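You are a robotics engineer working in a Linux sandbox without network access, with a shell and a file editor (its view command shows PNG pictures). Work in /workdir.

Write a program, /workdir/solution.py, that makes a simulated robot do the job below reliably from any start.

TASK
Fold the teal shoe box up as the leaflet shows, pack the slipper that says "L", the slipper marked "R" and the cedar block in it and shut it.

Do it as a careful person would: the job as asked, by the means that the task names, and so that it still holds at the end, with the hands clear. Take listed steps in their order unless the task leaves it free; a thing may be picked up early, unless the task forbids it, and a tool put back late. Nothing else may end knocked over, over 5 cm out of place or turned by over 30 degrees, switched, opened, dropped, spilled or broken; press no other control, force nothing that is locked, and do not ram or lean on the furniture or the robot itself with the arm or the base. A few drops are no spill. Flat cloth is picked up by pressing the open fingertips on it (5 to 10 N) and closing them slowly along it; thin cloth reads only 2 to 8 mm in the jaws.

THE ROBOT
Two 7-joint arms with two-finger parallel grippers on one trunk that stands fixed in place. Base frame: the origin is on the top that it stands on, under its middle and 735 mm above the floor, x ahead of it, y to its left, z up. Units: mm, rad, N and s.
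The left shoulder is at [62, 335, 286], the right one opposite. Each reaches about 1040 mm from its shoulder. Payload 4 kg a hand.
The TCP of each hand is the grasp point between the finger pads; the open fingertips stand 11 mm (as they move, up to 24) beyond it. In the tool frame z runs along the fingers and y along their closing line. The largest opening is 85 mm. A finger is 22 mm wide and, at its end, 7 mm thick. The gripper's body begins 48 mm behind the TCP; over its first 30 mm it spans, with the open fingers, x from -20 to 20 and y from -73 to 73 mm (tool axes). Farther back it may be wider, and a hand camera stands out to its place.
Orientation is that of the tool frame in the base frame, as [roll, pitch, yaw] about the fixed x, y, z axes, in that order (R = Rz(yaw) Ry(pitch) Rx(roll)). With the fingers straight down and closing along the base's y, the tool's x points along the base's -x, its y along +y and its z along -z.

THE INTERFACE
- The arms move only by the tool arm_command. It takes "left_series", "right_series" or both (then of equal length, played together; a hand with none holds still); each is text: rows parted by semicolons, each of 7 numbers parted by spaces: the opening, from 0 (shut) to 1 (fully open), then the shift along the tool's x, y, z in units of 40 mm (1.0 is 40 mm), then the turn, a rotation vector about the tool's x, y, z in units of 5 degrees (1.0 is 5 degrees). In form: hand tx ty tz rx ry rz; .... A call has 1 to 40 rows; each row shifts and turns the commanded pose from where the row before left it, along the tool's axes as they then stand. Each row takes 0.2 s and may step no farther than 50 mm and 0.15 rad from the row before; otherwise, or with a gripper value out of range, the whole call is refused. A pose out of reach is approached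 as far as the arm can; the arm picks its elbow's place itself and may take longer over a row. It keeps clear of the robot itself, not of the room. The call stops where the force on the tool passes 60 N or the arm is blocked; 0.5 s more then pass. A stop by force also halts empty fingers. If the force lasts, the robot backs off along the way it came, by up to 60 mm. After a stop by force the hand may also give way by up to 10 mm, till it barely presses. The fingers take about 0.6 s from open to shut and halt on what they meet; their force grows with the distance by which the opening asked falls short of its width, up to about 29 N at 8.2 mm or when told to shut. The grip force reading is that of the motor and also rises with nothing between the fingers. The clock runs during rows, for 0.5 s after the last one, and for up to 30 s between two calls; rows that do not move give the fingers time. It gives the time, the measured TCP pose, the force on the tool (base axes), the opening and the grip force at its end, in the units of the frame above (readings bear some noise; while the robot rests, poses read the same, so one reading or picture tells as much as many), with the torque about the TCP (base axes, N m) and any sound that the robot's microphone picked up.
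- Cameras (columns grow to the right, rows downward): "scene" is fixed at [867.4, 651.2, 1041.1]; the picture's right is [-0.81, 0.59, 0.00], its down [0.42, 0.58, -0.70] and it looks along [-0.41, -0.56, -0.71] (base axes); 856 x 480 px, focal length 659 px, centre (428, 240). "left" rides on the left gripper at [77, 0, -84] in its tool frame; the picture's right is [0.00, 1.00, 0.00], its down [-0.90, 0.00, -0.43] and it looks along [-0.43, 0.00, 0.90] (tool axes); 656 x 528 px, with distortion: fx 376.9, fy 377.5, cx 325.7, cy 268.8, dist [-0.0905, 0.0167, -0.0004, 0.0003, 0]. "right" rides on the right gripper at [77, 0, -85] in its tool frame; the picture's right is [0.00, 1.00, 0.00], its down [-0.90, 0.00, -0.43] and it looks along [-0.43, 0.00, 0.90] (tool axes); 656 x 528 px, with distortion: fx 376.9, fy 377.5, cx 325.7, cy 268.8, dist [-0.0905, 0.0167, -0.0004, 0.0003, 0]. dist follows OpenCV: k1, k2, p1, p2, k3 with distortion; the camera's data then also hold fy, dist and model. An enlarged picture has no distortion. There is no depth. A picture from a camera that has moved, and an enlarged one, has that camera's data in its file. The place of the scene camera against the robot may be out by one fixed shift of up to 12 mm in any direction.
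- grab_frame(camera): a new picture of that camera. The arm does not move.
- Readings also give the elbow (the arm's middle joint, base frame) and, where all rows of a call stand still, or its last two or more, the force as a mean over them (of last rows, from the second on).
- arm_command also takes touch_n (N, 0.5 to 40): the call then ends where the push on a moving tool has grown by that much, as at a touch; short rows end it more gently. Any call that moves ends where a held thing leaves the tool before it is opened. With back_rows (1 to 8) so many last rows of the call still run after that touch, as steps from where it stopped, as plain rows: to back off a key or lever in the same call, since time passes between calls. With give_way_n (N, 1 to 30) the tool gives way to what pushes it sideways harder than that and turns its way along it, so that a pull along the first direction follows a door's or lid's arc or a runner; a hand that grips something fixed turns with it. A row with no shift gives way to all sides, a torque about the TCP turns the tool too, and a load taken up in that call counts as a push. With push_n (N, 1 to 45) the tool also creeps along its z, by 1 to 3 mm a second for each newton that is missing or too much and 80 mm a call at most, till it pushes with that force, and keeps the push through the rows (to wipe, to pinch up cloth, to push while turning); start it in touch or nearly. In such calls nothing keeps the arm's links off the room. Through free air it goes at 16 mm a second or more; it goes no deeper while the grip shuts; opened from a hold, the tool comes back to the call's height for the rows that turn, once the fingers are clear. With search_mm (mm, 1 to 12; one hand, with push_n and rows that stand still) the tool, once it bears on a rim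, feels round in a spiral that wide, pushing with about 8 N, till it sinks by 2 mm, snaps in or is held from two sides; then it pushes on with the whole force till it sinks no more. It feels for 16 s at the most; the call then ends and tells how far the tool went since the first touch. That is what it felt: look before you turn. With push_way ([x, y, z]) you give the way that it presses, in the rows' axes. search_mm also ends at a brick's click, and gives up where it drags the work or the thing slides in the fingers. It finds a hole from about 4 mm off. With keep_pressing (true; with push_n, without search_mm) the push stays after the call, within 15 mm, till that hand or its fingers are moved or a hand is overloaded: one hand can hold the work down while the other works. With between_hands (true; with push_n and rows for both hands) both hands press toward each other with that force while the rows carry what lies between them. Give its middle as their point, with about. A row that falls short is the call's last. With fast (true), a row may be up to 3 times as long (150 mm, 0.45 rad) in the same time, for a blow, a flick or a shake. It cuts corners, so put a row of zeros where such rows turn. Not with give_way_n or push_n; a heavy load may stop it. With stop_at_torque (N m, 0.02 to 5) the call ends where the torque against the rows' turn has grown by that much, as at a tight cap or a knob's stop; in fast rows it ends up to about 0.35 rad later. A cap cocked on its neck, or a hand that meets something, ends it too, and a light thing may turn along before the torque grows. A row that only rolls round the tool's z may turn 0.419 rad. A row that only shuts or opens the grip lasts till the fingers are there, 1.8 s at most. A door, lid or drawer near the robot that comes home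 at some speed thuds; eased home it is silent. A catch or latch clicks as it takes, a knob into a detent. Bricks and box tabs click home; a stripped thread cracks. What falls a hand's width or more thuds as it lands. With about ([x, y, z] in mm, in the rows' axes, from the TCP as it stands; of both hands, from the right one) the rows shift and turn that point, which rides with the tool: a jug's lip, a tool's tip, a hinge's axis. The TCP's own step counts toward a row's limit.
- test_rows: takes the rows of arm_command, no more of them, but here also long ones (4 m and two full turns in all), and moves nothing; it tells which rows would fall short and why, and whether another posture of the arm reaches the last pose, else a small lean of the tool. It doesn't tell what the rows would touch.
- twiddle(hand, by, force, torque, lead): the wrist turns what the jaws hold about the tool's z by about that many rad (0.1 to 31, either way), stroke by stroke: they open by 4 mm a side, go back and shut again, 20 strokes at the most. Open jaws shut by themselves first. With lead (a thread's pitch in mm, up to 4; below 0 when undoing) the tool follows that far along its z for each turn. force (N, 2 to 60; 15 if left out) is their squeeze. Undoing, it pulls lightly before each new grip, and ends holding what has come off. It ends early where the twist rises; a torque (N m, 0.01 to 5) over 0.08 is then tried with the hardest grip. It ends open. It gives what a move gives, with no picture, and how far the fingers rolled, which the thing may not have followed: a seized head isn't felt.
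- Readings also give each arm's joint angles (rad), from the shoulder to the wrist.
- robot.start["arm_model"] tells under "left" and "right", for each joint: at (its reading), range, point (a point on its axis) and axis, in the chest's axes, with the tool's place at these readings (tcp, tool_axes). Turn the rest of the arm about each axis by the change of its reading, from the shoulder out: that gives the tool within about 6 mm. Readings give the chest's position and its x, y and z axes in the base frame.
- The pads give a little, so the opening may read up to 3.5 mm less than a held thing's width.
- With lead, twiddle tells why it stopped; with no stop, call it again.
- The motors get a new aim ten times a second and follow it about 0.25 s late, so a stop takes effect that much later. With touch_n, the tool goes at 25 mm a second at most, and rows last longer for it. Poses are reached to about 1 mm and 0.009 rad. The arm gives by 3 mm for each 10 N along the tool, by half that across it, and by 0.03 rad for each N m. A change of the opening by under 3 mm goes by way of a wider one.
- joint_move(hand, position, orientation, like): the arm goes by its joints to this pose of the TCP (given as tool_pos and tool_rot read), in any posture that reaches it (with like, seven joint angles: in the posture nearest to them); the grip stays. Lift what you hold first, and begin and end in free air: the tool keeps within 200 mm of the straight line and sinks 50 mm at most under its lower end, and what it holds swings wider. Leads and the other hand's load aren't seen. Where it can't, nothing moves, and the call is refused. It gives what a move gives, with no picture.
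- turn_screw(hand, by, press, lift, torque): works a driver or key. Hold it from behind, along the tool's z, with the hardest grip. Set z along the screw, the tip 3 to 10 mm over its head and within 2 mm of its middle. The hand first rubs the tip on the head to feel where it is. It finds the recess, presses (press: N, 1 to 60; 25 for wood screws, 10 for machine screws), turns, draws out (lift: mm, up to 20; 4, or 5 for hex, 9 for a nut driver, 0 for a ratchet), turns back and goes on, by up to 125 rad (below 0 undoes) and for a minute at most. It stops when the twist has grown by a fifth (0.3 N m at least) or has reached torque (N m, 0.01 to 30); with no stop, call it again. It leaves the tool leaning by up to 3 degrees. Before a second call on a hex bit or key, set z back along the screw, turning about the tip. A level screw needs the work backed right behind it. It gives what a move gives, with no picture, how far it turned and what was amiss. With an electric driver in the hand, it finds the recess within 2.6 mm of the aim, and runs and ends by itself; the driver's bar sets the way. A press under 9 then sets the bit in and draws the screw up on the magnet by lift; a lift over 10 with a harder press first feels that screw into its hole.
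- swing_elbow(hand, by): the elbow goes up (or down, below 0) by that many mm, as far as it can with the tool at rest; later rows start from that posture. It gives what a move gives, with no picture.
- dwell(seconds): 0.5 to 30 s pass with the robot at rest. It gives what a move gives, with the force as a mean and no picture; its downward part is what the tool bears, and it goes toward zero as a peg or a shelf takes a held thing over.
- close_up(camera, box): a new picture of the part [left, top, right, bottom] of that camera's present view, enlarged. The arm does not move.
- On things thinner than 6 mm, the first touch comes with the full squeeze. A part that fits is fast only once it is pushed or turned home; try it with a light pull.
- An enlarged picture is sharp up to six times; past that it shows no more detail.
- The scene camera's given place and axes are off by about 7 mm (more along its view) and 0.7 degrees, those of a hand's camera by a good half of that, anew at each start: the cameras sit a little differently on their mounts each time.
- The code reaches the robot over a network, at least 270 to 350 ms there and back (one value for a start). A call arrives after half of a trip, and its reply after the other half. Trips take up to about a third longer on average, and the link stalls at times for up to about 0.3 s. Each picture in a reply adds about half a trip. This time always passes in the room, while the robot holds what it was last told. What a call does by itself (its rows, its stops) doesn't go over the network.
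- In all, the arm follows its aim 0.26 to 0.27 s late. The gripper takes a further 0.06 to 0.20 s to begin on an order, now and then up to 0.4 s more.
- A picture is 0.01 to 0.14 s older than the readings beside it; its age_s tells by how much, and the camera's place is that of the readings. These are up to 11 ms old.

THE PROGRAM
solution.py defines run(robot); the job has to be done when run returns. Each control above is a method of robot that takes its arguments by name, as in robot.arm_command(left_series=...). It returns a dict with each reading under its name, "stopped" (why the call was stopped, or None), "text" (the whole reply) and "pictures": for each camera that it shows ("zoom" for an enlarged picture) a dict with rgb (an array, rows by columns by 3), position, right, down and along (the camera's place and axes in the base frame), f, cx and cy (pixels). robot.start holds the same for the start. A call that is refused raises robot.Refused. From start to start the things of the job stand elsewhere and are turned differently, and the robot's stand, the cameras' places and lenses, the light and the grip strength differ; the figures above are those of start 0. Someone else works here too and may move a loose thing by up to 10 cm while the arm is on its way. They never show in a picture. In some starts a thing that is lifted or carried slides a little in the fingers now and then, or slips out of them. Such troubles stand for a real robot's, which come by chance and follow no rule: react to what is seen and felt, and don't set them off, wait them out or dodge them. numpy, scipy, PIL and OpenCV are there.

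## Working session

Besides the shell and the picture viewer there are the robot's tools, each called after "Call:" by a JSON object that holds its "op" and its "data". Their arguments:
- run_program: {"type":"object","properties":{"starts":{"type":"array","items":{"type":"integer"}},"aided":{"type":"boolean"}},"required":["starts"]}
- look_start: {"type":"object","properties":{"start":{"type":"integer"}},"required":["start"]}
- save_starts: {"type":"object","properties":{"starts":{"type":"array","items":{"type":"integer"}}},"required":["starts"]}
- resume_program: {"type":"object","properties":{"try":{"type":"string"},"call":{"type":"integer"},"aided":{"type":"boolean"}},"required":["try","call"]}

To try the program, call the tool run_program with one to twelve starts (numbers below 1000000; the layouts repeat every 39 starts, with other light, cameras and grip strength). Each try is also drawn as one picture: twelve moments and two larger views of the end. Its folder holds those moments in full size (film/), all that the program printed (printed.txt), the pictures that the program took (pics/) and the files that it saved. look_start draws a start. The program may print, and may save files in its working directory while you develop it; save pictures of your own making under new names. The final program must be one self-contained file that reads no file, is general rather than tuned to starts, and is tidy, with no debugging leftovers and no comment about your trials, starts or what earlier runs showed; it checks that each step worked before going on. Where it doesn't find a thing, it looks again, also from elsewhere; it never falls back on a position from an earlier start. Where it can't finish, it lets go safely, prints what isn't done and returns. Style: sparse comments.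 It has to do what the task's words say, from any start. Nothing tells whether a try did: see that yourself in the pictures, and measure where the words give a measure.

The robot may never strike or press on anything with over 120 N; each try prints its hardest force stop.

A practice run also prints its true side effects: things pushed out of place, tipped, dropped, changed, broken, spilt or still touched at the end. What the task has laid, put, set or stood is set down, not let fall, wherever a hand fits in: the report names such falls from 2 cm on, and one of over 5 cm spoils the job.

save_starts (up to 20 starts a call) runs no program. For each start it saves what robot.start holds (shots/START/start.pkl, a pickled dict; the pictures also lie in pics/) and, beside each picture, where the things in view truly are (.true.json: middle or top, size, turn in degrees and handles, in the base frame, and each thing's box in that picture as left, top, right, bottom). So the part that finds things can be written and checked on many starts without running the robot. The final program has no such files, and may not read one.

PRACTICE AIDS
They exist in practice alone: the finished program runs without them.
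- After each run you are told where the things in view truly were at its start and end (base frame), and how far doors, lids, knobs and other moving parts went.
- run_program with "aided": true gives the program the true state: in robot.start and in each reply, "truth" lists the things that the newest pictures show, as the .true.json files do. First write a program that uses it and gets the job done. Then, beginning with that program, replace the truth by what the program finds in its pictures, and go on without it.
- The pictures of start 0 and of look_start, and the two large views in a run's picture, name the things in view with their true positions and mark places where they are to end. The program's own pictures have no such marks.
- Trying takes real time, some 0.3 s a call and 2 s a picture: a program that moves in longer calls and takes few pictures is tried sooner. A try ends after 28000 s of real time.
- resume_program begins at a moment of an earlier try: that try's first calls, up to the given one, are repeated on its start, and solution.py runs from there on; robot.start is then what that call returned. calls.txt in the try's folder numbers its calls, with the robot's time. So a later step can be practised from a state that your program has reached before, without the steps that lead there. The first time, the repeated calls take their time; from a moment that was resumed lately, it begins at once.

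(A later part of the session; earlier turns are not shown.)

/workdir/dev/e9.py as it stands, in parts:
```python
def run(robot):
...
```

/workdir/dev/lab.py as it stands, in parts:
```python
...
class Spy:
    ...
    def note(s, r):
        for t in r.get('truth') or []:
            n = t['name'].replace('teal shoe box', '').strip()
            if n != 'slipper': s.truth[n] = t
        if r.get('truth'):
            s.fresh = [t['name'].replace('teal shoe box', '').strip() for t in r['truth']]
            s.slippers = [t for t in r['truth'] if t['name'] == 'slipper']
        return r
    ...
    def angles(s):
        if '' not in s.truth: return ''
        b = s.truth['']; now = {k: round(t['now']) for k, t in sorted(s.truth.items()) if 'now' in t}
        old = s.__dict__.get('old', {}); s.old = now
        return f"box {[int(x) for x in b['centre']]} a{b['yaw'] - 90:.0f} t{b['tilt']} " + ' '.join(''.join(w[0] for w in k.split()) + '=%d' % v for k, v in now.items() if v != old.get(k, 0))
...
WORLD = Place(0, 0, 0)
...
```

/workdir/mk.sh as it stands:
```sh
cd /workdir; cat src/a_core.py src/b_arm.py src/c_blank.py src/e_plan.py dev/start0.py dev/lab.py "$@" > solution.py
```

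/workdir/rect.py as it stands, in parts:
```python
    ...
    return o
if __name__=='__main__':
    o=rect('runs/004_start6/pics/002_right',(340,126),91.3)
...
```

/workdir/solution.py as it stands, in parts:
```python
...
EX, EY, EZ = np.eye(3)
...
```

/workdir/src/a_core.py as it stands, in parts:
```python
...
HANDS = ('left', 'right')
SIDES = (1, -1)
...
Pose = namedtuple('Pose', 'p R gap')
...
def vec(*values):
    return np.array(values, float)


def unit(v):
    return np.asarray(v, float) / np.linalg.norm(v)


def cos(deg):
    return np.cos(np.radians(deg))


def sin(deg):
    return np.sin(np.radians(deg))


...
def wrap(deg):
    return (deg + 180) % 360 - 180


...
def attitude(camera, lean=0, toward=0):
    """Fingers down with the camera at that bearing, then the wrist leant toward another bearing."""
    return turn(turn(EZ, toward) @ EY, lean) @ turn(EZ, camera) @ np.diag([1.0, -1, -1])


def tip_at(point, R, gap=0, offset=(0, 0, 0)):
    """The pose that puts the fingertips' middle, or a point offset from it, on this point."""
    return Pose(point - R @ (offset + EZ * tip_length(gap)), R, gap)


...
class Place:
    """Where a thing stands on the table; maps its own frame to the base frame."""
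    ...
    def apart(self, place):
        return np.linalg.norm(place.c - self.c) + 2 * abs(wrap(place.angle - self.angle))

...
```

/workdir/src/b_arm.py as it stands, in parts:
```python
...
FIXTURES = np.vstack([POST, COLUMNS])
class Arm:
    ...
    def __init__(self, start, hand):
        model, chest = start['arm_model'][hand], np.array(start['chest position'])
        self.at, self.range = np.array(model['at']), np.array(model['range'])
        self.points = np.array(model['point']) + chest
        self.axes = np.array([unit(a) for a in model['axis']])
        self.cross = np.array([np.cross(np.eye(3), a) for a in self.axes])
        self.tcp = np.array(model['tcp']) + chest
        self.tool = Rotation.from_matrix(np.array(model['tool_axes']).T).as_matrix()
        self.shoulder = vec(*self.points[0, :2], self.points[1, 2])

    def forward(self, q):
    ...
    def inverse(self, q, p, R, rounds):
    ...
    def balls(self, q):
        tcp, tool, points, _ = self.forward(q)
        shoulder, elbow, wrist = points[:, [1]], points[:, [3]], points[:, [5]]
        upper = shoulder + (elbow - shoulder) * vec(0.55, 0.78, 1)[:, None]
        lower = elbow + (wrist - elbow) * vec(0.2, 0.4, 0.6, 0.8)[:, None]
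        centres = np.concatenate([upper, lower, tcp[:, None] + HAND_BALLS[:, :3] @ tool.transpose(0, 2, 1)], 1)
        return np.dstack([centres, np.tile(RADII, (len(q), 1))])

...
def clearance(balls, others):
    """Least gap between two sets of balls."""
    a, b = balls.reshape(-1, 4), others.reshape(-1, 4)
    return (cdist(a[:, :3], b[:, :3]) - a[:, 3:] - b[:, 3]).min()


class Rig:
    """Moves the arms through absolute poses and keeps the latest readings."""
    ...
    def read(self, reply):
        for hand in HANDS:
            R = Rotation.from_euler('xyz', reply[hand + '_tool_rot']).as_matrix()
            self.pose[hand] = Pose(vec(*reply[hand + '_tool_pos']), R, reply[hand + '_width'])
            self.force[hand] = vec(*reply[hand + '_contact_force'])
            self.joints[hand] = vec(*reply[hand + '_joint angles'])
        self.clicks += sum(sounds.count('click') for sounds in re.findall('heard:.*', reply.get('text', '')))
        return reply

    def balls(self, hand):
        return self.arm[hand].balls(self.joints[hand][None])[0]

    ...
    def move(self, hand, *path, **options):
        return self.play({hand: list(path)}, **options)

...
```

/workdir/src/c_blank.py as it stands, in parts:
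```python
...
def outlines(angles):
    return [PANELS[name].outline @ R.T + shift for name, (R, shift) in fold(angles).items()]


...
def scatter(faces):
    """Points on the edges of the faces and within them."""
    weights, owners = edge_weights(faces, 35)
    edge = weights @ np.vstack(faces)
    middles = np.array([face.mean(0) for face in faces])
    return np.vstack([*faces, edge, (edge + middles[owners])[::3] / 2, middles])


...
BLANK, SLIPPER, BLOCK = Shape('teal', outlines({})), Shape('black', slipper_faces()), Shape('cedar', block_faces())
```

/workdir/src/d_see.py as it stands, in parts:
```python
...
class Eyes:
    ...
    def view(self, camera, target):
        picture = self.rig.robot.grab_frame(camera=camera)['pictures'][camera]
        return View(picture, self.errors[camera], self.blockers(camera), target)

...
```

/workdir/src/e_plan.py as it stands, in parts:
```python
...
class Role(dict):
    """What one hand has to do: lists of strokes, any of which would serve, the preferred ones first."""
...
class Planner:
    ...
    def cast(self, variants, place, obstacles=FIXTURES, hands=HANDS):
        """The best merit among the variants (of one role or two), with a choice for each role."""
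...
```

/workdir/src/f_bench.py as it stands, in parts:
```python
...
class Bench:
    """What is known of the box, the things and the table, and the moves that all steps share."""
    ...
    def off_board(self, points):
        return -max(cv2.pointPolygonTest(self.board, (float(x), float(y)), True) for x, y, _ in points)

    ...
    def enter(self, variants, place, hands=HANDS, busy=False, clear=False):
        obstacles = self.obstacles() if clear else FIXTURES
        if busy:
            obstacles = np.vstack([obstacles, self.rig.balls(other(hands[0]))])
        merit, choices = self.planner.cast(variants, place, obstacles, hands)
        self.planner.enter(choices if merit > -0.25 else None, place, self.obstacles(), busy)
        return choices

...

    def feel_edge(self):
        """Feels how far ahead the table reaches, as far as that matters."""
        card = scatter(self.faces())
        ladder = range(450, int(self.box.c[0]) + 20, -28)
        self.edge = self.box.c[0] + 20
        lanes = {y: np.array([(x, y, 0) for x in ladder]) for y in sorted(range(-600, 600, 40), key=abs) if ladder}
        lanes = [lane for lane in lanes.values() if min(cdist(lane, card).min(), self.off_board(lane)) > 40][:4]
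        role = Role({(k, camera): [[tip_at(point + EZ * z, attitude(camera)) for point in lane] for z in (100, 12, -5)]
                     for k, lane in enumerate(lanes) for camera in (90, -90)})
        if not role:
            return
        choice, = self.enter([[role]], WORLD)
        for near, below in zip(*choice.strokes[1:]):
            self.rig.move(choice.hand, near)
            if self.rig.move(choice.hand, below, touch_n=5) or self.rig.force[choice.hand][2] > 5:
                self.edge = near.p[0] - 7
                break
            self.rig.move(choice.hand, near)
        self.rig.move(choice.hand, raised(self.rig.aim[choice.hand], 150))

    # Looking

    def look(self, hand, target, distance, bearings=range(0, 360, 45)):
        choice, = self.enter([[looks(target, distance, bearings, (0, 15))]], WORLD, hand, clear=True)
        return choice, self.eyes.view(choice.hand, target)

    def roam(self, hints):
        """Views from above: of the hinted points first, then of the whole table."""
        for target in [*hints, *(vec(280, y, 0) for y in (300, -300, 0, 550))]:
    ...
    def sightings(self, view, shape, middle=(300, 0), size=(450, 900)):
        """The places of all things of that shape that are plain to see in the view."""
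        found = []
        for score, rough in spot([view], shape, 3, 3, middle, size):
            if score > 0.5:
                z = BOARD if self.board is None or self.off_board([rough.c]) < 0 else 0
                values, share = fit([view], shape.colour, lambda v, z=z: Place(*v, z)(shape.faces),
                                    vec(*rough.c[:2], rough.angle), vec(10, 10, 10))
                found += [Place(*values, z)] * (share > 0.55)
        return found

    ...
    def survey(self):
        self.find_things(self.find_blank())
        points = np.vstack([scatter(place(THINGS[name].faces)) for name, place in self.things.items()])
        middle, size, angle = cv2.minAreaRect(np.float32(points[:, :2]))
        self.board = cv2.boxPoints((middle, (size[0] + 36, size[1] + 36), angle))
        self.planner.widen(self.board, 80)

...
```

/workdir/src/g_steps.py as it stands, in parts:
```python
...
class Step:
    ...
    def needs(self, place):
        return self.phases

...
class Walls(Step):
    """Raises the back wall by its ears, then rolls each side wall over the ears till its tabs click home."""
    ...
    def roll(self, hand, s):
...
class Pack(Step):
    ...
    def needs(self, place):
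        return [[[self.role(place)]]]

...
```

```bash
        """Looks at the box from both sides; of each doubt's sets of crease angles, the likeliest is taken."""
        tall = self.angles.get('back', 0) > 60
        target, distance, leans = (vec(-40, 0, 110), 430, (25, 15, 5)) if tall else (vec(0, 0, 20), 440, (12, 4))
        for attempt in range(3):
            bearings = (70, 90, 50, 110, 30)[attempt:]
            self.enter([[looks(target, distance, [s * b for b in bearings], leans) for s in SIDES]], self.box, clear=True)
            views = [self.eyes.view(hand, self.box(target)) for hand in HANDS]
            for lost in (False, True):
                place = self.sought(views + [self.eyes.view('scene', self.box.c)]) if lost else self.box
                for options in list(doubts) * 2:
                    self.angles.update(max(options, key=lambda o: support(views, 'teal', self.faces(o, place))))
                place, angles, share = self.refined(views, place)
                if share > 0.7 - 0.1 * attempt:
                    self.box, self.angles = place, angles
                    return views
        raise Failed('the box does not look as it should')


E
cat > src/g_steps.py <<'E'
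# ---------------------------------------------------------------- the steps

FLAT_GROUND = scatter([oblong(-150, 150, 205), oblong(-85, 85, 275), oblong(-20, 20, 295), oblong(-365, -150, 165)])
TRAY_GROUND = scatter([oblong(-100, 100, 165)])
BACK_CREASE, HINGE = vec(-HALF_DEPTH, 0, CARD / 2), vec(-80, 0, 74.3)


def face(point, out, flip=0, lean=0):
    """Shut fingers that stand beyond the point, at the bearing out, and touch it with their flat side."""
    return tip_at(point + turn(EZ, out) @ EX * 11 + EZ * 6.5 * abs(sin(lean)), attitude(out + flip, lean, 0))


def edge_arc(crease, length, angles, lap, bite=3):
    """Where fingers go that follow a panel's edge, biting into it and reaching below it by lap."""
    return [(crease + (length - bite) * cos(a) + 1.5 * sin(a), length * sin(a) - lap) for a in angles]


def back_arc(crease, radius, angles):
    """Where fingers go that push on a panel's outer side."""
    return [(crease + radius * cos(a) + 1.5 * sin(a), 1.5 + radius * sin(a) - 1.5 * cos(a)) for a in angles]


def lid_axes(rise):
    """Along the lid and out of its inner side, when it has risen so far from lying behind the box."""
    return vec(-cos(rise), 0, sin(rise)), vec(sin(rise), 0, cos(rise))


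def either(name, angles):
    return [{name: angle} for angle in angles]


class Step:
    """A part of the job. Its phases list the roles it needs; margin is the table it needs ahead of the box's middle."""
    name, margin, ground, tries = '', 40, FLAT_GROUND, 4

    def __init__(self, bench):
        self.bench, self.rig, self.tried = bench, bench.rig, 0

    def angle(self, name):
        return self.bench.angles.get(name, 0)

    def room(self, place):
        bench = self.bench
        ground = place(self.ground)
        solid = np.vstack([ground[self.ground[:, 0] > -140], [p for p in scatter(bench.faces(place=place)) if p[2] > 20]])
        return min(bench.edge - self.margin - place.c[0], bench.off_board(ground),
                   clearance(np.c_[solid, np.full(len(solid), 10)], FIXTURES),
                   ground[:, 1].min() - bench.planner.span[0], bench.planner.span[1] - ground[:, 1].max())

    def merit(self, place):
        room = self.room(place)
        merit = 1 if room >= 0 else room / 100
        for variants in self.needs(place):
            if merit > -0.2:
                merit = min(merit, self.bench.planner.cast(variants, place)[0])
        return merit

    def needs(self, place):
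        return self.phases

    def doubts(self):
        return []

    def review(self):
        self.bench.inspect(self.doubts())


class FrontWall(Step):
    name = 'front wall'

    @cached_property
    def phases(self):
        def prying(s):
            def at(y, points, flip):
                return [face(vec(x, s * y, z), 0, flip) for x, z in points]

            return Role({flip: [
                at(-30, [(154, 150)], flip), at(-30, [(154, 6)], flip),
                at(-30, back_arc(74, 52, [70]), flip) + at(45, back_arc(74, 52, (90, 110, 130)), flip),
                at(45, back_arc(74, 52, (145, 155, 165, 172)), flip),
                at(45, back_arc(74, 52, (150, 120, 95, 70)) + [(100, 150)], flip)] for flip in (0, 180)})

        def holding(s):
            poses = {(camera, lean): tip_at(vec(-30, -62 * s, 9 + 11 * abs(sin(lean))), attitude(camera, lean, camera))
                     for lean in (0, 15, -15) for camera in range(0, 360, 45 if lean else 90)}
            return Role({key: [[raised(pose, 150)], [pose]] for key, pose in poses.items()})

        return [[[prying(s), holding(s)] for s in SIDES]]

    def act(self):
        bench, rig = self.bench, self.rig
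        worker, holder = bench.stage(self.phases[0])
        bench.lower([worker, holder], above_all=45)
        rig.push(holder.hand, -EZ, 30, keep=True)
        if self.angle('front') < 15:
            self.pry(worker.hand)
        bench.do([worker], 2, 10)
        bench.do([worker], 3, 4)
        bench.do([worker], 4, 20)
        rig.move(holder.hand, raised(rig.aim[holder.hand], 150))

    def pry(self, hand):
        """Presses against the wall's edge at table height and lifts it by friction."""
        rig, out = self.rig, self.bench.box.R[:, 0]
        rig.move(hand, raised(rig.aim[hand], -1.5), step=4)
        height = rig.tip(hand)[2]
        if not -0.6 < height < 0.4:
            rig.move(hand, moved(rig.aim[hand], -EZ * (height + 0.5 * (height > 0))))
        rig.push(hand, -out, 12)
        arc = [moved(rig.aim[hand], HEIGHT * (out * (cos(a) - 1) + EZ * sin(a))) for a in np.arange(0, 37, 1.5)]
        rig.push(hand, -out, 12, arc + [moved(arc[-1], -out * d) for d in range(1, 7)])
        if rig.force[hand] @ out < 1.5:
            raise Failed('the finger slid off the edge')

    def doubts(self):
        return [either('front', range(0, 100, 8))] + [either(('front ear', s), range(-60, 20, 10)) for s in SIDES]

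    def done(self):
        return self.angle('front') > 80


class Paired(Step):
    """A step for both sides at once, whose forces cancel; for one side alone the other hand holds the box."""

    @cached_property
    def phases(self):
        return [[[self.role(s) for s in SIDES]]]

    def act(self):
        bench = self.bench
        left = [s for s in SIDES if not self.side_done(s)]
        choices = bench.stage(self.phases[0] if left[1:] else [[self.role(left[0]), front_pinches([-35 * left[0]], 14)]])
        workers, holders = choices[:len(left)], choices[len(left):]
        for holder in holders:
            bench.lower([holder])
            bench.pinch(holder.hand)
        bench.lower(workers, above_all=45)
        for stroke, step in enumerate(self.speeds, 2):
            bench.do(workers, stroke, step)
        for holder in holders:
            bench.release(holder.hand)

    def done(self):
        return all(self.side_done(s) for s in SIDES)


class BackEars(Paired):
    name, speeds = 'back ears', (3, 15, 5, 7, 25)

    def role(self, s):
        strokes = [[(184, 150)], [(184, 5)],
                   [(184, -0.3), (172, -0.3)] + edge_arc(102, 70, (8, 16, 24, 32, 38), 0.5, 0), [(179, 30), (179, 1)],
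                   [(171, 1)] + edge_arc(102, 70, (18, 26, 34, 42), 11, 0),
                   back_arc(105, 46, (68, 90, 115, 135, 150, 165, 172)), back_arc(105, 46, (150, 120, 85)) + [(125, 150)]]
        return Role({lean: [[face(vec(-104, s * y, z), 90 * s, 0, lean) for y, z in stroke] for stroke in strokes]
                     for lean in (0, 12, 22)})

    def doubts(self):
        return [either(('back ear', s), range(88, -1, -11)) for s in SIDES]

    def side_done(self, s):
        return self.angle(('back ear', s)) > 70


class FrontEar(Step):
    name = 'front ears'

    def __init__(self, bench, side):
        super().__init__(bench)
        self.side = side

    @cached_property
    def phases(self):
        s = self.side

        def on(camera, angles, z=28):
            return [tip_at(vec(HALF_DEPTH, EAR_CREASE * s, z) + 45 * vec(-sin(a), s * cos(a), 0)
                           + vec(cos(a), s * sin(a), 0) * (1.5 + 12 * (abs(cos(a)) + abs(sin(a)))), attitude(camera))
                    for a in angles]

        sweeping = Role({camera: [on(camera, [-80], 150), on(camera, [-80]), on(camera, (-55, -30, 0, 30, 60, 90, 120, 145, 168)),
                                  on(camera, (145, 115, 80)) + on(camera, [80], 150)] for camera in (90 * s, 0, 180)})
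        return [[[sweeping, front_pinches([-70 * s], 11)]]]

    def act(self):
        bench = self.bench
        worker, holder = bench.stage(self.phases[0])
        bench.lower([worker, holder])
        bench.pinch(holder.hand)
        if bench.edge - self.rig.tip(holder.hand)[0] > 15:
            self.rig.push(holder.hand, -EZ, 20, keep=True)
        bench.do([worker], 2, 10)
        bench.do([worker], 3, 20)
        bench.release(holder.hand, 50)

    def doubts(self):
        return [either(('front ear', self.side), (87, 60, 45, 30, 15, 0, -20, -40))]

    def done(self):
        return self.angle(('front ear', self.side)) > 72


class InnerWalls(Paired):
    name, speeds = 'inner side walls', (4, 3, 15, 6, 10, 20)

    def role(self, s):
        strokes = [[(270, 150)], [(270, 5)], [(269, -2), (257, -2)], edge_arc(186, 74, range(0, 49, 8), 1.5),
                   [(255, 40), (264, 15), (264, 0)], [(256, 0)] + edge_arc(185, 75, range(20, 91, 10), 11),
                   edge_arc(184, 54, (110, 130, 145, 160, 172), 0), [(140, 30), (165, 55), (200, 60), (200, 150)]]
        return Role({flip: [[face(vec(0, s * y, z), 90 * s, flip) for y, z in stroke] for stroke in strokes] for flip in (0, 180)})

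    def doubts(self):
        return [[{('top', s): a / 2, ('inner', s): a / 2} for a in range(90, -1, -10)] for s in SIDES]

    def side_done(self, s):
        return self.angle(('top', s)) + self.angle(('inner', s)) > 72


class OuterWalls(Step):
    """Bends the outer side walls up just so far that a finger fits under them."""
    name, bent = 'outer side walls', False

    @cached_property
    def phases(self):
        def role(s):
            def at(a, gap):
                R = attitude(0, -a / 4, 90 * s)
                return Pose(vec(0, s * (HALF_WIDTH + 76 * cos(a)), 1.5 + 76 * sin(a)) - R[:, 2] * 66, R, gap)

            return Role({0: [[raised(at(0, 60), 150)], [at(0, 60)], [at(a, 0) for a in np.linspace(8, 42, 6)],
                             [at(30, 0), at(18, 0)], [raised(at(18, 60), 160)]]})

        return [[[role(s) for s in SIDES]]]

    def act(self):
        bench = self.bench
        choices = bench.stage(self.phases[0])
        bench.lower(choices)
        bench.pinch(*HANDS)
        bench.do(choices, 2, 6)
        bench.do(choices, 3, 10)
        self.rig.grip(60, *HANDS)
        bench.do(choices, 4)
        self.bent = True

    def doubts(self):
        return [[{('outer', s): a, ('top', s): b / 2, ('inner', s): b / 2} for a in (15, 7, 0, 23) for b in (78, 90, 66)]
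                for s in SIDES]

    def done(self):
        return self.bent


class Walls(Step):
    """Raises the back wall by its ears, then rolls each side wall over the ears till its tabs click home."""
    name, margin = 'back and side walls', 45

    def __init__(self, bench):
        super().__init__(bench)
        self.locked = []

    @staticmethod
    def swing(s, start, end, lean):
        R = attitude(0, lean, 0)
        grasp = Pose(BACK_CREASE + turn(EY, start) @ vec(-42, EAR_CREASE * s, 48) - 10 * R[:, 2], R, 40)
        return [[raised(grasp, 190)], [grasp], [swung(moved(grasp, gap=0), BACK_CREASE, a) for a in np.linspace(0, end - start, 6)]]

    def raising(self, start):
        return [[Role({(a, b): self.swing(s, start, max(35, start), a) + self.swing(s, 65, 91, b)
                       for b in (-5, 3, 10) for a in (-10, 0, 10, 20)}),
                 Role({lean: self.swing(-s, max(32, start), 66, lean) for lean in (-10, 0, 10)})] for s in SIDES]

    @staticmethod
    def rolling(s):
        def strokes(ahead):
            def at(y, z, tilt, gap, lean=ahead):
                R = turn(EY, lean) @ attitude(0, tilt, 90 * s)
                return tip_at(vec(0, s * y, z), R, gap, (0, np.sign(R[1, 1] * s) * gap / 2, 0))

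            scoop = [at(108 + 65 * cos(a) + 2 * sin(a), 65 * sin(a) - 3, 40 - a / 18, 85) for a in range(20, 91, 10)]
            return [[at(235, 130, 35, 85)], [at(245, 80, 38, 85), at(192, 6, 40, 85)], [at(175, 6, 40, 85)] + scoop,
                    [at(110, 62, 35, gap) for gap in (77, 70, 62, 56)]
                    + [at(110, 54, 25, 54), at(110, 45, 12, 52), at(110, 36, 0, 50, 12), at(115, 23, -8, 48, 15)],
                    [at(115 - 5 * t, 23 - t, 8 * t - 8, 48 - 42 * t, 15) for t in np.linspace(0, 1, 13)] + [at(105, 22, 0, 0, 15)] * 2,
                    [at(112, 22, 0, 14, 15)] * 2 + [at(112, 16, 0, 14, 15)] + [at(109.75, 16, 0, 9.5, 15)] * 3,
                    [at(109.75, -7, 0, 9.5, 15)] * 2, [at(109.75, 12, 0, 9.5, 15)]]

        return Role({ahead: strokes(ahead) for ahead in (0, 10)})

    @cached_property
    def phases(self):
        return [self.raising(0), [[self.rolling(1)]], [[self.rolling(-1)]]]

    def merit(self, place):
        """Shuns places where the lid lies under the robot's feet, which would bend it."""
        lid = place(np.vstack([PANELS[name].outline for name in ('flap', ('wing', 1), ('wing', -1))] + [vec(-362, 0, 0)]))
        under = 45 - cdist(lid[:, :2], FIXTURES[FIXTURES[:, 2] < 40, :2]).min()
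        return min(super().merit(place), 0.27 - under / 300)

    def act(self):
        bench, rig = self.bench, self.rig
        if self.locked:
            holder, = bench.stage([[side_pinches(self.locked[0])]])
            bench.lower([holder])
            first = holder.hand
        else:
            first = other(self.raise_back())
            self.roll(first, int(np.sign(-bench.box.local(rig.tip(other(first)))[1])))
        bench.pinch(first)
        rig.push(first, -EZ, 15, keep=True)
        if rig.aim[other(first)].gap == 0:
            self.leave_ear(other(first))
        self.roll(other(first), -self.locked[0])
        rig.grip(40, *HANDS)
        rig.play({hand: [raised(rig.aim[hand], 170)] for hand in HANDS})

    def raise_back(self):
        """The hands take turns on the ears; returns the one that is left holding the wall up."""
        bench, rig = self.bench, self.rig
        a, b = bench.stage(self.raising(self.angle('back')))
        for k, (choice, stroke) in enumerate(((a, 0), (b, 0), (a, 3))):
            if k:
                bench.do([choice], stroke, 45)
            bench.lower([choice], stroke + 1, HEIGHT + 35)
            bench.pinch(choice.hand)
            if k:
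                self.leave_ear(other(choice.hand))
            bench.do([choice], stroke + 2, 30, 0.06)
        rig.push(a.hand, -EZ, 15, keep=True)
        bench.angles.update({'back': 88, 'lid': -10})
        return a.hand

    def leave_ear(self, hand):
        self.rig.grip(35, hand)
        out = moved(drawn_back(self.rig.aim[hand], 65), 30 * EZ)
        self.rig.move(hand, out, above(out, 170))

    def roll(self, hand, s):
        bench, rig = self.bench, self.rig
        choice, = bench.enter([[self.rolling(s)]], bench.box, [hand], busy=True)
        clicks = rig.clicks
        bench.lower([choice])
        for stroke, step in enumerate((6, 5, 3), 2):
            bench.do([choice], stroke, step, 0.07)
        if not 7 < rig.pose[hand].gap < 13:
            raise Failed('the side wall did not fold over the ears')
        for _ in range(3):
            for stroke, step in enumerate((3, 2, 5), 5):
                bench.do([choice], stroke, step, 0.07)
            if rig.clicks >= clicks + 2:
                break
        if rig.clicks == clicks:
            raise Failed('the tabs did not click home')
        self.locked.append(s)
        bench.angles.update({(name, s): 90 for name in ('outer', 'top', 'inner', 'front ear', 'back ear')})

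    def doubts(self):
        sides = [[{('outer', s): a, ('top', s): b / 2, ('inner', s): b / 2} for a in range(10, 95, 10) for b in range(60, 140, 15)]
                 for s in SIDES if s not in self.locked]
        return [either('back', [85] if self.locked else range(0, 90, 6))] + lid_doubts() + sides

    def done(self):
        return len(self.locked) == 2


def side_pinches(s):
    return Role({(x, camera): [[tip_at(vec(x, 105 * s, z), attitude(camera), 36)] for z in (160, 54)]
                 for x in (20, 45) for camera in (0, 180)})


def lid_doubts(lids=range(-75, 30, 6)):
    return [[{'lid': lid, 'flap': flap} for lid in lids for flap in (0, 30, 60)], either('flap', range(-10, 75, 7)),
            *(either(('wing', s), (0, -15, 15, 30, 45, 60)) for s in SIDES)]


class Pack(Step):
    """Lays a thing in the box: the slippers head to toe, the block on the heel of the first."""
    ground, margin, tries = TRAY_GROUND, 50, 6
    ROWS = {'slipper L': (-31, 10, 18), 'slipper R': (25, 10, -14), 'cedar block': (-24, 11, 12)}

    def __init__(self, bench, name, toes):
        super().__init__(bench)
        self.name, self.shape, self.toes = name, THINGS[name], toes
        self.hold, self.width = (vec(32, 0, 11), 61) if self.shape is SLIPPER else (vec(0, 0, 4), 30)

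    def spots(self):
        """Where along its row the thing may lie, and which way it then points."""
        if not self.toes:
            return [(0, 90), (0, -90)]
        return [(0, -90 * self.toes[0])] if self.shape is SLIPPER else [(-42 * self.toes[0], a) for a in (90, -90)]

    def role(self, place):
        source, (x, z, roll), role = self.bench.things[self.name], self.ROWS[self.name], Role()
        for lean, camera, (y, yaw) in itertools.product((0, 15, -15, 28, -28), (0, 180), self.spots()):
            grasp = tip_at(self.hold + EZ * 11 * abs(sin(lean)), attitude(camera, lean, 0), self.width)
            R = turn(EY, roll) @ turn(EZ, yaw)
            pick, put = place.local(source(moved(grasp, gap=STROKE))), Pose(R @ grasp.p + vec(x, y, z), R @ grasp.R, 0)
            beside = tip_at(vec(35, np.clip(pick.p[1], -270, 270), 125), put.R)
            role[lean, camera, yaw] = [[drawn_back(pick, 150)], [pick], [raised(moved(pick, gap=0), 125)],
                                       [beside, tip_at(vec(20, put.p[1], 125), put.R), raised(put, 110)],
                                       [moved(put, -8 * EZ)], [drawn_back(put, 60), raised(drawn_back(put, 60), 170)]]
        return role

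    def needs(self, place):
        return [[[self.role(place)]]]

    def act(self):
        bench, rig = self.bench, self.rig
        choice, = bench.enter(self.needs(bench.box)[0], bench.box)
        hand, known = choice.hand, bench.things[self.name]
        seen = bench.sightings(bench.eyes.view(hand, known.c), self.shape, known.c[:2], (150, 150))
        seen += [Place(*p.c[:2], p.angle + 180, p.c[2]) for p in seen if self.shape is BLOCK]
        if not seen or min(map(known.apart, seen)) > 40:
            raise Failed('it is not where it was')
        bench.things[self.name] = min(seen, key=known.apart)
        choice = choice._replace(strokes=self.role(bench.box)[choice.key])
        bench.lower([choice], above_all=60)
        if not 0.4 * self.width < rig.grip(0, hand) < self.width + 12:
            raise Failed('the fingers missed it')
        if rig.move(hand, *bench.box(choice.strokes[2] + choice.strokes[3]), step=30, carrying=True) or rig.pose[hand].gap < 10:
            raise Failed('it slipped out of the fingers')
        rig.move(hand, *bench.box(choice.strokes[4]), step=10, touch_n=3, carrying=True)
        if rig.tip(hand)[2] > HEIGHT - 8 and rig.pose[hand].gap > 10:
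            raise Failed('it does not go into the box')
        rig.grip(min(STROKE, rig.pose[hand].gap + 9), hand)
        rig.move(hand, *(moved(pose, gap=rig.aim[hand].gap) for pose in bench.box(choice.strokes[5])))
        self.toes.append(int(np.sign(choice.key[2])))
        bench.packed.append(self.name)
        del bench.things[self.name]

    def review(self):
        self.bench.inspect()
        if not self.done():
            self.bench.find_things()

    def done(self):
        return self.name in self.bench.packed


class LidStep(Step):
    ground, margin = TRAY_GROUND, 55

    @property
    def rise(self):
        return self.angle('back') + self.angle('lid')


class Flap(LidStep):
    """Bends the tuck flap over and leaves the lid standing upright."""
    name = 'tuck flap'

    def needs(self, place):
        rise, bend = self.rise, self.angle('flap')
        low, high = min(rise, 64), min(100 + max(0, 80 - rise) * (0.25 + 0.5 * self.tried), 120)
        over = 70 + 6 * self.tried if bend < 24 else 10 if bend > 46 else bend

        def bending(s):
            def at(rise, lean, camera, gap=0, far=58):
                R = attitude(camera, lean, 0)
                return Pose(HINGE + LID_DEPTH * lid_axes(rise)[0] + 40 * s * EY - far * R[:, 2], R, gap)

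            def strokes(lean, camera):
                def arc(a, b):
                    return [at(*values, camera) for values in np.linspace(a, b, 6)]

                grasp = at(rise - 0.12 * (90 - rise - bend + lean), lean, camera, STROKE)
                bent, upright = (low, over + low - 90), (high, high - 55)
                return [[drawn_back(grasp, 70)], [grasp], arc((rise, lean), bent), arc(bent, upright) + arc(upright, (88, 33)),
                        [at(88, 33, camera, 40, 120)]]

            along = max(rise + bend - 90, -15)
            return Role({(lean, camera): strokes(lean, camera) for lean in (along, max(along, 0)) for camera in (90 * s, -90 * s)})

        return [[[bending(s), side_pinches(-s)] for s in SIDES]]

    def act(self):
        bench = self.bench
        worker, holder = bench.stage(self.needs(bench.box)[0])
        bench.lower([holder])
        bench.pinch(holder.hand)
        bench.do([worker], 1, 20)
        bench.pinch(worker.hand)
        bench.do([worker], 2, 20, 0.1)
        bench.do([worker], 3, 15, 0.1)
        self.rig.grip(40, worker.hand)
        bench.do([worker], 4)
        bench.angles.update({'lid': 0, 'flap': 33})
        bench.release(holder.hand, 36, 160)

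    def doubts(self):
        return lid_doubts()

    def done(self):
        return 74 < self.rise < 100 and 22 < self.angle('flap') < 48


class Shut(LidStep):
    """Steers the wings into the box, then the flap, and presses the lid home."""
    name, AJAR = 'shutting the lid', 135

    def steering(self, s, rise):
        def at(rise, bend, gap=0):
            along, inward = lid_axes(rise)
            wing = s * EY * cos(bend) + inward * sin(bend)
            z, x = -(along * cos(13) + wing * sin(13)), wing * cos(13) - along * sin(13)
            return Pose(HINGE + s * WING_CREASE * EY + 113 * along + 51 * wing - 12 * z, np.array([x, np.cross(z, x), z]).T, gap)

        bend = self.angle(('wing', s))
        grasp, end = at(rise, bend, 50), at(self.AJAR, 91)
        out = drawn_back(end, 30).p
        leave = [Pose(out + vec(0, s * y, z), turn(EY, a) @ end.R, 16) for y, z, a in ((0, 0, -6), (80, 10, -15), (80, 110, -45))]
        return Role({0: [[drawn_back(grasp, 50)], [grasp], [at(rise, a) for a in np.linspace(bend, 94, 6)],
                         [at(a, 94) for a in np.linspace(rise, self.AJAR, 8)] + [end], leave]})

    def tucking(self, s):
        def strokes(lean, camera):
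            def at(rise, bend, far=40):
                along, inward = lid_axes(rise)
                point = HINGE + 25 * s * EY + along * (LID_DEPTH + far * cos(bend) + 1.5 * sin(bend))
                return tip_at(point + inward * (far * sin(bend) - 1.5 * cos(bend)), R, 60, (0, np.sign(R[0, 1]) * 30, 0))

            R = attitude(camera, lean, 0)
            end, top = at(164, 110, 34), tip_at(vec(42, 0, 160), attitude(camera))
            return [[raised(at(self.AJAR, 33), 260)], [at(self.AJAR, 36)],
                    [at(*values) for values in np.linspace((self.AJAR + 2, 33), (145, 118), 6)] + [at(152, 118), at(158, 118, 37), end],
                    [moved(end, vec(12, 0, 5), STROKE), moved(end, vec(20, 0, 75), STROKE), moved(top, gap=STROKE)] + [top] * 4
                    + [raised(top, 125)], [raised(top, 72)]]

        return Role({(lean, camera): strokes(lean, camera) for lean in (20, 12) for camera in (90 * s, -90 * s)})

    @staticmethod
    def backing(s):
        role = Role()
        for side, lean, camera in itertools.product((0, 20, -20, 32, -32), (-10, 0), (90, -90)):
            R = turn(EX, -side) @ attitude(camera, lean, 0)
            pose = tip_at(vec(-108, 25 * s + 20 * R[1, 2], 55), R)
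            role[side, lean, camera] = [[raised(pose, 220)], [pose], [moved(pose, 18 * EX)], [pose, raised(pose, 200)]]
        return role

    def needs(self, place):
        rise = self.rise if 70 < self.rise < 110 else 85
        return [[[self.steering(s, rise) for s in SIDES]], self.tucks]

    @cached_property
    def tucks(self):
        return [[self.tucking(s), self.backing(s)] for s in SIDES]

    def act(self):
        bench, rig = self.bench, self.rig
        wings = bench.stage(self.needs(bench.box)[0])
        bench.do(wings, 1, 20)
        bench.pinch(*HANDS)
        bench.do(wings, 2, 15, 0.12)
        bench.do(wings, 3, 10, 0.06)
        bench.angles.update({'lid': self.AJAR - self.angle('back'), ('wing', 1): 90, ('wing', -1): 90})
        casts = [bench.planner.cast([roles], bench.box, hands=[wing.hand]) for roles, wing in zip(self.tucks, wings)]
        tucker, backer = max(casts, key=lambda cast: cast[0])[1]
        for choice in (tucker, backer):
            rig.grip(16, choice.hand)
            bench.do([wing for wing in wings if wing.hand == choice.hand], 4)
            bench.planner.enter([choice], bench.box, bench.obstacles(), busy=True)
            bench.do([choice], 1, 15)
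        bench.do([backer], 2, 8)
        bench.do([tucker], 2, 5)
        bench.do([tucker], 3, 15)
        rig.move(tucker.hand, *bench.box(tucker.strokes[4]), step=4, touch_n=12)
        if rig.tip(tucker.hand)[2] > HEIGHT + 12:
            raise Failed('the lid does not go down')
        rig.push(tucker.hand, -EZ, 15)
        rig.move(tucker.hand, raised(rig.aim[tucker.hand], 200))
        bench.do([backer], 3)
        bench.angles.update({'lid': 92, 'flap': 88})

    def doubts(self):
        return [either('lid', range(93, -60, -6)), either('flap', range(88, 0, -12)),
                *(either(('wing', s), range(90, -1, -15)) for s in SIDES)]

    def done(self):
        return self.rise > 168 and min(self.angle(name) for name in ('flap', ('wing', 1), ('wing', -1))) > 75


E
cat > src/h_main.py <<'E'
# ---------------------------------------------------------------- the job

def make_room(bench, steps):
    """Slides the box, if need be, to a place that suits the first of the steps and as many after it as may be."""
    now = steps[0].merit(bench.box)
    if now >= FAIR:
        return
    grid = itertools.product(np.arange(min(bench.edge - steps[0].margin, 400), 270, -15), range(-330, 200, 25), range(-30, 31, 10))
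    places = [Place(*v) for v in sorted(grid, key=lambda v: np.linalg.norm(vec(v[0] - 345, v[1] / 3, 2 * v[2])))]
    best, way = (now + 0.02, 0), None
    for place in itertools.islice((p for p in places if steps[0].room(p) >= 0), 70):
        score = (min(steps[0].merit(place), GOOD), 0)
        if score[0] == GOOD:
            score = (GOOD, len(list(itertools.takewhile(lambda step: step.merit(place) >= FAIR + 0.03, steps[1:]))))
        if score > best:
            vias = (place, Place(*place.c[:2], bench.box.angle), Place(*bench.box.c[:2], place.angle))
            ways = [[a.toward(b, t) for a, b in ((bench.box, via), (via, place)) if a is not b for t in (0.25, 0.5, 0.75, 1)]
                    for via in vias]
            ways.sort(key=lambda way: -min(15, *(bench.off_board(scatter(bench.faces(place=p))) for p in way)))
            if bench.planner.cast([[bench.hauling(ways[0])]], bench.box)[0] > 0:
                best, way = score, ways[0]
        if best == (GOOD, len(steps) - 1):
            break
    if way:
        bench.shift(way)


def carry_out(bench, steps, movable=True):
    for k, step in enumerate(steps):
        while not step.done():
            if step.tried == step.tries:
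                raise Failed(step.name)
            try:
                if movable:
                    make_room(bench, steps[k:])
                step.act()
            except Failed as trouble:
                print(f'{step.name}: {trouble}')
                bench.withdraw()
            step.tried += 1
            step.review()


def run(robot):
    bench, toes = Bench(robot), []
    front = [FrontWall(bench)]
    tray = [BackEars(bench), *(FrontEar(bench, s) for s in SIDES), InnerWalls(bench), OuterWalls(bench), Walls(bench)]
    lid = [*(Pack(bench, name, toes) for name in THINGS), Flap(bench), Shut(bench)]
    try:
        bench.survey()
        carry_out(bench, front, movable=False)
        bench.feel_edge()
        carry_out(bench, tray)
        carry_out(bench, lid)
        print('The box is folded, packed and shut.')
    except (Failed, robot.Refused) as trouble:
        bench.withdraw()
        left = dict.fromkeys(step.name for step in front + tray + lid if not step.done())
        print(f'Stopped at: {trouble}. Not done: {", ".join(left)}.')
E
grep -n "Refused\|truth" runs/043_start14/calls.txt | head -3; sed -n 1,12p runs/043_start14/calls.txt | cut -c1-200
```

```text
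1 5.8 s arm_command
2 8.7 s joint_move
3 12.9 s arm_command
4 15.0 s joint_move
5 16.9 s arm_command
6 18.8 s arm_command
7 20.7 s arm_command
8 22.6 s arm_command
9 24.5 s arm_command
10 31.6 s arm_command
11 35.6 s arm_command
12 37.2 s arm_command
```

```bash
cd /workdir
cat > fake.py <<'E'
import pickle,sys,json,glob,time,traceback,os
os.environ['OMP_NUM_THREADS']=os.environ['OPENBLAS_NUM_THREADS']='1'
open('/tmp/full.py','w').write(''.join(open(f).read() for f in sorted(glob.glob('/workdir/src/*.py'))))
exec(compile(''.join(open(f).read() for f in sorted(glob.glob('/workdir/src/*.py'))),'/tmp/full.py','exec'))
cv2.setNumThreads(1)
np.set_printoptions(precision=1, suppress=True, linewidth=200)
EDGE=dict(enumerate([510,440,450,515,450,540,465,505,440,495,510,445,500,515,455,505,485,362,410,500,475,465,460,450,500,470,455,495,510,445,460,505,445,445,510,505,740,505,390]))
def truth(s):
    T={}
    for f in glob.glob(f'/workdir/shots/{s}/pics/*.true.json'):
        for t in json.load(open(f))['things']: T[t['name'],tuple(t.get('centre',()))]=t
    return list(T.values())
class Fake:
    class Refused(Exception): pass
    def __init__(s,n):
        s.start=pickle.load(open(f'/workdir/shots/{n}/start.pkl','rb')); s.edge=EDGE[n]; T=truth(n)
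        r=Rig(s); s.arm=r.arm; s.q=dict(r.joints); s.cmd=dict(r.aim); s.calls=s.pics=s.jumps=0; s.t=0; s.width=None; s.held={}; s.notes=[]; s.force=0; s.low=0; s.tag=''; s.transit=False
        b=[t for t in T if t['name']=='teal shoe box'][0]; s.box=Place(*b['centre'][:2],b['yaw']-90); s.angles={}
        s.things=[(SLIPPER if t['name']=='slipper' else BLOCK,Place(*t['centre'][:2],t['yaw'],8)) for t in T if t['name'] in('slipper','cedar block')]
        s.board=[Place(*t['centre'][:2],t['yaw']) for t in T if 'board' in t['name']]
    def note(s,n):
        if n not in s.notes[-6:]: s.notes.append(n)
    def reply(s,stopped=None):
        r={'stopped':stopped,'text':'heard: click' if s.width==9.5 else ''}
        for h in HANDS:
            p,R,_,_=s.arm[h].forward(s.q[h][None]); g=s.cmd[h].gap
            if g>s.held.get(h,0): s.held.pop(h,None)
            r.update({h+'_tool_pos':p[0],h+'_tool_rot':Rotation.from_matrix(R[0]).as_euler('xyz'),h+'_width':max(g,s.held.get(h,0),s.width or 0),h+'_contact_force':s.box.R[:,0]*3,h+'_joint angles':s.q[h]})
        return r
    def check(s):
        B={h:s.arm[h].balls(s.q[h][None])[0] for h in HANDS}
        if clearance(*B.values())<0: s.note(f'ARMS@{s.tag}')
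        for h in HANDS:
            s.low=min(s.low,(B[h][:,1]-B[h][:,3]).min()) if s.tag else 0
            if clearance(B[h],FIXTURES)<0: s.note(f'FIX@{s.tag}')
            if (np.minimum(s.q[h]-s.arm[h].range[:,0],s.arm[h].range[:,1]-s.q[h])).min()<0: s.note(f'LIM@{s.tag}')
            if s.transit and s.angles.get('back',0)>60 and 'shut' not in s.tag:
                P=scatter(s.box(outlines(s.angles)))
                if clearance(B[h],np.c_[P,P[:,0]*0])<0: s.note(f'LID@{s.tag}')
    def arm_command(s,left_series=None,right_series=None,**o):
        rows={h:np.array([r.split() for r in t.split(';')],float) for h,t in zip(HANDS,(left_series,right_series)) if t}
        n=max(map(len,rows.values())); s.calls+=1; s.t+=1+.2*n; assert n<=40
        for i in range(n):
            for h,R in rows.items():
                r=R[i]; c=s.cmd[h]; assert np.linalg.norm(r[1:4])<=1.25 and np.linalg.norm(np.radians(5*r[4:]))<=.15
                c=s.cmd[h]=Pose(c.p+c.R@r[1:4]*40,c.R@Rotation.from_rotvec(np.radians(5*r[4:])).as_matrix(),r[0]*85)
                s.q[h]=s.arm[h].inverse(s.q[h][None],c.p[None],c.R[None],3)[0][0]
            if i%2: s.check()
        return s.reply('touch' if o.get('touch_n')==5 and c.p[0]-6<s.edge else None)
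    def joint_move(s,hand,position,orientation,like):
        R=Rotation.from_euler('xyz',orientation).as_matrix(); q,e=s.arm[hand].inverse(np.array([like]),np.array([position]),R[None],15)
        if e[0]>.01: s.note('refused@'+s.tag); raise s.Refused
        q0=s.q[hand]; s.calls+=1; s.t+=2+np.abs(q[0]-q0).max(); s.jumps+=np.abs(q[0]-q0).max()>.1
        for t in np.linspace(0,1,8): s.q[hand]=q0+t*(q[0]-q0); s.check()
        s.cmd[hand]=Pose(vec(*position),R,s.cmd[hand].gap); return s.reply()
    def grab_frame(s,camera):
        p=dict(s.start['pictures'][camera]); p.pop('dist',None); s.pics+=1
        if camera!='scene':
            c=s.cmd[camera]; p.update(position=c.p+c.R@vec(77,0,-85),right=c.R[:,1],down=c.R@vec(-cos(25.5),0,-sin(25.5)),along=c.R@vec(-sin(25.5),0,cos(25.5)))
        im=np.full(p['rgb'].shape,170,np.uint8); A=np.array([p[k] for k in('right','down','along')]).T
        for col,faces in [((50,110,110),s.box(outlines(s.angles)))]+[((20,20,20) if sh is SLIPPER else (140,90,75),pl(sh.faces)) for sh,pl in s.things]:
            for f in faces:
                n=unit(np.cross(f,np.roll(f,-1,0)).sum(0)); f=f+1.5*n*np.sign(n@(p['position']-f[0]))
                L=(f-p['position'])@A; cv2.fillPoly(im,[np.int32(8*np.clip(L[:,:2]/np.maximum(L[:,2:],5)*p['f']+[p['cx']-.5,p['cy']-.5],-5000,5000))],col,shift=3)
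        p['rgb']=im; return {'pictures':{camera:p}}
def wrap_(cls,name,after=None,before=None):
    f=getattr(cls,name)
    def g(self,*a,**k):
        if before: before(self,*a,**k)
        out=f(self,*a,**k)
        if after: after(self,*a,**k)
        return out
    setattr(cls,name,g)
def both(**k): return {(n.replace('_',' '),s):v for n,v in k.items() for s in SIDES}
RESULT={FrontWall:lambda s:{'front':89,**both(front_ear=-38)},BackEars:lambda s:both(back_ear=87),FrontEar:lambda s:{('front ear',s.side):87},InnerWalls:lambda s:both(top=20,inner=70),OuterWalls:lambda s:both(outer=15,inner=58),
  Walls:lambda s:{'back':85.4,'lid':-8,**both(outer=90,top=90,inner=90)},Pack:lambda s:{},Flap:lambda s:{'flap':33,'lid':-2},Shut:lambda s:{'flap':88,'lid':92,**both(wing=89)}}
def pre(s):
    F.tag=s.name; F.notes.append('%s%.2f'%(s.name[0]+s.name.split()[-1][0],min(s.bench.planner.cast(v,s.bench.box)[0] for v in s.needs(s.bench.box))))
    F.width=s.width if isinstance(s,Pack) else 9.5 if isinstance(s,Walls) else 3
    if isinstance(s,Pack): F.src=s.bench.things[s.name]
def post(s):
    F.angles.update(RESULT[type(s)](s)); F.width=None; F.tag='after '+s.name
    if isinstance(s,Pack): F.things.remove(min(F.things,key=lambda t:np.linalg.norm(t[1].c-F.src.c)))
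for c in RESULT: wrap_(c,'act',post,pre)
def shifted(b,hand,gap=0,height=0):
    if F.tag=='shift': F.box=b.box; F.notes.append('->(%d,%d,%d)'%(*b.box.c[:2],b.box.angle)); F.width=None
wrap_(Bench,'release',shifted); wrap_(Bench,'shift',None,lambda b,p:F.__dict__.update(tag='shift',width=3))
wrap_(Planner,'enter',lambda *a,**k:setattr(F,'transit',False),lambda *a,**k:setattr(F,'transit',True))
wrap_(Bench,'feel_edge',lambda b:F.notes.append('edge%d'%b.edge))
wrap_(Bench,'survey',lambda b:F.notes.append('err%.1f'%b.box.apart(F.box)))
_print=print
def print(*a): F.notes.append('['+' '.join(map(str,a))[:70]+']') if 'is folded' not in a[0] else 0
def one(n):
    global F
    F=Fake(n); t=time.process_time(); b=F.box
    try: run(F)
    except Exception: F.notes.append(traceback.format_exc(limit=-3))
    return f'{n} ({b.c[0]:.0f},{b.c[1]:.0f},{b.angle:.0f}) '+' '.join(F.notes).replace('0.','.')+f' | c{F.calls} p{F.pics} j{F.jumps} {F.t:.0f}s cpu{time.process_time()-t:.0f} y{F.low:.0f}'
if __name__=='__main__':
    import multiprocessing
    with multiprocessing.Pool(2) as p:
        for l in p.imap(one,list(map(int,sys.argv[1:]))): _print(l,flush=True)
E
time python3 fake.py 14 2
```

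```text
14 (280,-57,13) Traceback (most recent call last):
  File "/tmp/full.py", line 964, in survey
    self.find_things(self.find_blank())
    ~~~~~~~~~~~~~~~~^^^^^^^^^^^^^^^^^^^
  File "/tmp/full.py", line 947, in find_things
    for place in self.sightings(view, shape):
                 ~~~~~~~~~~~~~~^^^^^^^^^^^^^
  File "/tmp/full.py", line 933, in sightings
    found += [Place(*values, z)] * (share > .55)
             ~~~~~~~~~~~~~~~~~~~~^~~~~~~~~~~~~~~~
TypeError: can't multiply sequence by non-int of type 'numpy.bool'
 | c8 p8 j0 39s cpu2 y0
2 (270,136,-6) Traceback (most recent call last):
  File "/tmp/full.py", line 964, in survey
    self.find_things(self.find_blank())
    ~~~~~~~~~~~~~~~~^^^^^^^^^^^^^^^^^^^
  File "/tmp/full.py", line 947, in find_things
    for place in self.sightings(view, shape):
                 ~~~~~~~~~~~~~~^^^^^^^^^^^^^
  File "/tmp/full.py", line 933, in sightings
    found += [Place(*values, z)] * (share > .55)
             ~~~~~~~~~~~~~~~~~~~~^~~~~~~~~~~~~~~~
TypeError: can't multiply sequence by non-int of type 'numpy.bool'
 | c9 p8 j1 39s cpu2 y0
real	0m2.873s
user	0m3.963s
sys	0m0.605s
```

```bash
cd /workdir && python3 - <<'E'
s=open('src/f_bench.py').read()
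s=s.replace("                found += [Place(*values, z)] * (share > 0.55)\n","                if share > 0.55:\n                    found.append(Place(*values, z))\n")
open('src/f_bench.py','w').write(s)
E
time python3 fake.py 14 2
```

```text
14 (280,-57,13) err.1 fw.28 [Stopped at: it is out of reach. Not done: back ears, front ears, inner] | c28 p12 j0 99s cpu3 y-385
2 (270,136,-6) err.2 fw.28 edge443 ->(340,45,0) be.27 fe.26 fe.26 fe.26 fe.26 [Stopped at: front ears. Not done: front ears, inner side walls, outer ] | c97 p35 j1 272s cpu8 y-425
real	0m9.113s
user	0m11.127s
sys	0m0.660s
```

```bash
cd /workdir && python3 - <<'E'
s=open('src/f_bench.py').read()
i=s.index('    def feel_edge'); j=s.index('    # Looking')
s=s[:i]+'''    def feel_edge(self):
        """Feels how far ahead the table reaches, as far as that matters."""
        card = scatter(self.faces())
        self.edge = self.box.c[0] + 20
        for x in range(440, int(self.edge), -26):
            bare = [vec(x, y, 0) for y in sorted(range(-600, 600, 50), key=abs)]
            bare = [point for point in bare if min(cdist([point[:2]], card[:, :2]).min(), self.off_board([point])) > 45]
            role = Role({(point[1], camera): [[tip_at(point + EZ * z, attitude(camera))] for z in (120, 15, -5)]
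                         for point in bare for camera in (90, -90)})
            if self.planner.cast([[role]], WORLD)[0] < 0:
                continue
            choice, = self.enter([[role]], WORLD)
            over, near, below = sum(choice.strokes, [])
            self.rig.move(choice.hand, near)
            touched = self.rig.move(choice.hand, below, touch_n=5) or self.rig.force[choice.hand][2] > 5
            self.rig.move(choice.hand, over)
            if touched:
                self.edge = x - 7
                return

'''+s[j:]
open('src/f_bench.py','w').write(s)
s=open('fake.py').read()
s=s.replace("_print=print\n","""_print=print
def short(A): return ' '.join((k if isinstance(k,str) else ''.join(w[0] for w in k[0].split())+'+-'[k[1]<0])+'=%d'%v for k,v in A.items())
def checked(b,*a):
    bad={k:v for k,v in b.angles.items() if abs(v-F.angles.get(k,0))>8 and k[0] not in('top','inner')}
    if bad or b.box.apart(F.box)>4: F.notes.append('{%.0f %s}'%(b.box.apart(F.box),short(bad)))
wrap_(Bench,'inspect',checked)
""")
s=s.replace(".replace('0.','.')","")
open('fake.py','w').write(s)
E
time python3 fake.py 14 2
```

```text
14 (280,-57,13) err0.1 fw0.28 edge433 ->(363,-30,0) be0.28 fe0.26 fe0.26 {0 fe-=14} fe0.26 iw0.30 ow0.30 ->(388,-30,10) bw-0.33 [back and side walls: it is out of reach] bw-0.33 [back and side walls: it is out of reach] bw-0.33 [back and side walls: it is out of reach] bw-0.33 [back and side walls: it is out of reach] [Stopped at: back and side walls. Not done: back and side walls, slippe] | c208 p58 j0 500s cpu60 y-411
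2 (270,136,-6) err0.2 fw0.28 edge433 ->(348,45,0) be0.27 fe0.26 {0 fe+=14} fe0.26 {0 fe+=14} fe0.26 {0 fe+=14} fe0.26 {0 fe+=14} [Stopped at: front ears. Not done: front ears, inner side walls, outer ] | c89 p35 j1 252s cpu7 y-425
real	1m2.126s
user	1m7.010s
sys	0m0.649s
```

```bash
cd /workdir && cat > off.py <<'E'
exec(open('/workdir/fake.py').read().split("if __name__")[0]); print=_print
def bench_at(n):
    global F
    F=Fake(n); b=Bench(F); b.survey(); b.edge=433; return b
E
python3 - <<'E'
exec(open('/workdir/off.py').read())
b=bench_at(14); w=Walls(b); print(b.planner.span)
for p in [(360,-90,0),(360,0,0),(360,60,0),(330,0,0),(388,-30,10),(388,45,0)]:
    t=time.time(); print(p,[(round(float(m),2),[(c.hand,c.key,round(float(c.merit),2),int((c.balls[...,1]-c.balls[...,3]).min())) for c in cs or []]) for m,cs in (b.planner.cast(v,Place(*p)) for v in w.phases)],round(time.time()-t,2))
E
```

```text
(np.float64(-440.0), np.float64(626.4486271748995))
(360, -90, 0) [(0.28, [('right', (20, -5), 0.28, -422), ('left', -10, 0.29, -47)]), (0.29, [('left', 0, 0.29, -99)]), (-1.24, [('right', 0, -1.24, -553)])] 0.19
(360, 0, 0) [(0.29, [('left', (0, -5), 0.29, 41), ('right', -10, 0.29, -382)]), (0.3, [('left', 0, 0.3, -9)]), (-0.14, [('right', 10, -0.14, -463)])] 0.1
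(360, 60, 0) [(0.29, [('left', (10, -5), 0.29, 101), ('right', -10, 0.29, -351)]), (0.3, [('left', 0, 0.3, 50)]), (0.27, [('right', 10, 0.27, -403)])] 0.11
(330, 0, 0) [(0.29, [('left', (10, -5), 0.29, 41), ('right', -10, 0.29, -388)]), (0.27, [('left', 10, 0.27, -9)]), (-0.14, [('right', 10, -0.14, -463)])] 0.11
(388, -30, 10) [(0.3, [('left', (-10, -5), 0.29, -11), ('right', -10, 0.29, -391)]), (0.27, [('left', 10, 0.27, -25)]), (-0.33, [('right', 10, -0.33, -478)])] 0.1
(388, 45, 0) [(0.29, [('left', (0, -5), 0.29, 86), ('right', -10, 0.29, -353)]), (0.3, [('left', 0, 0.3, 35)]), (0.3, [('right', 0, 0.3, -418)])] 0.1
```

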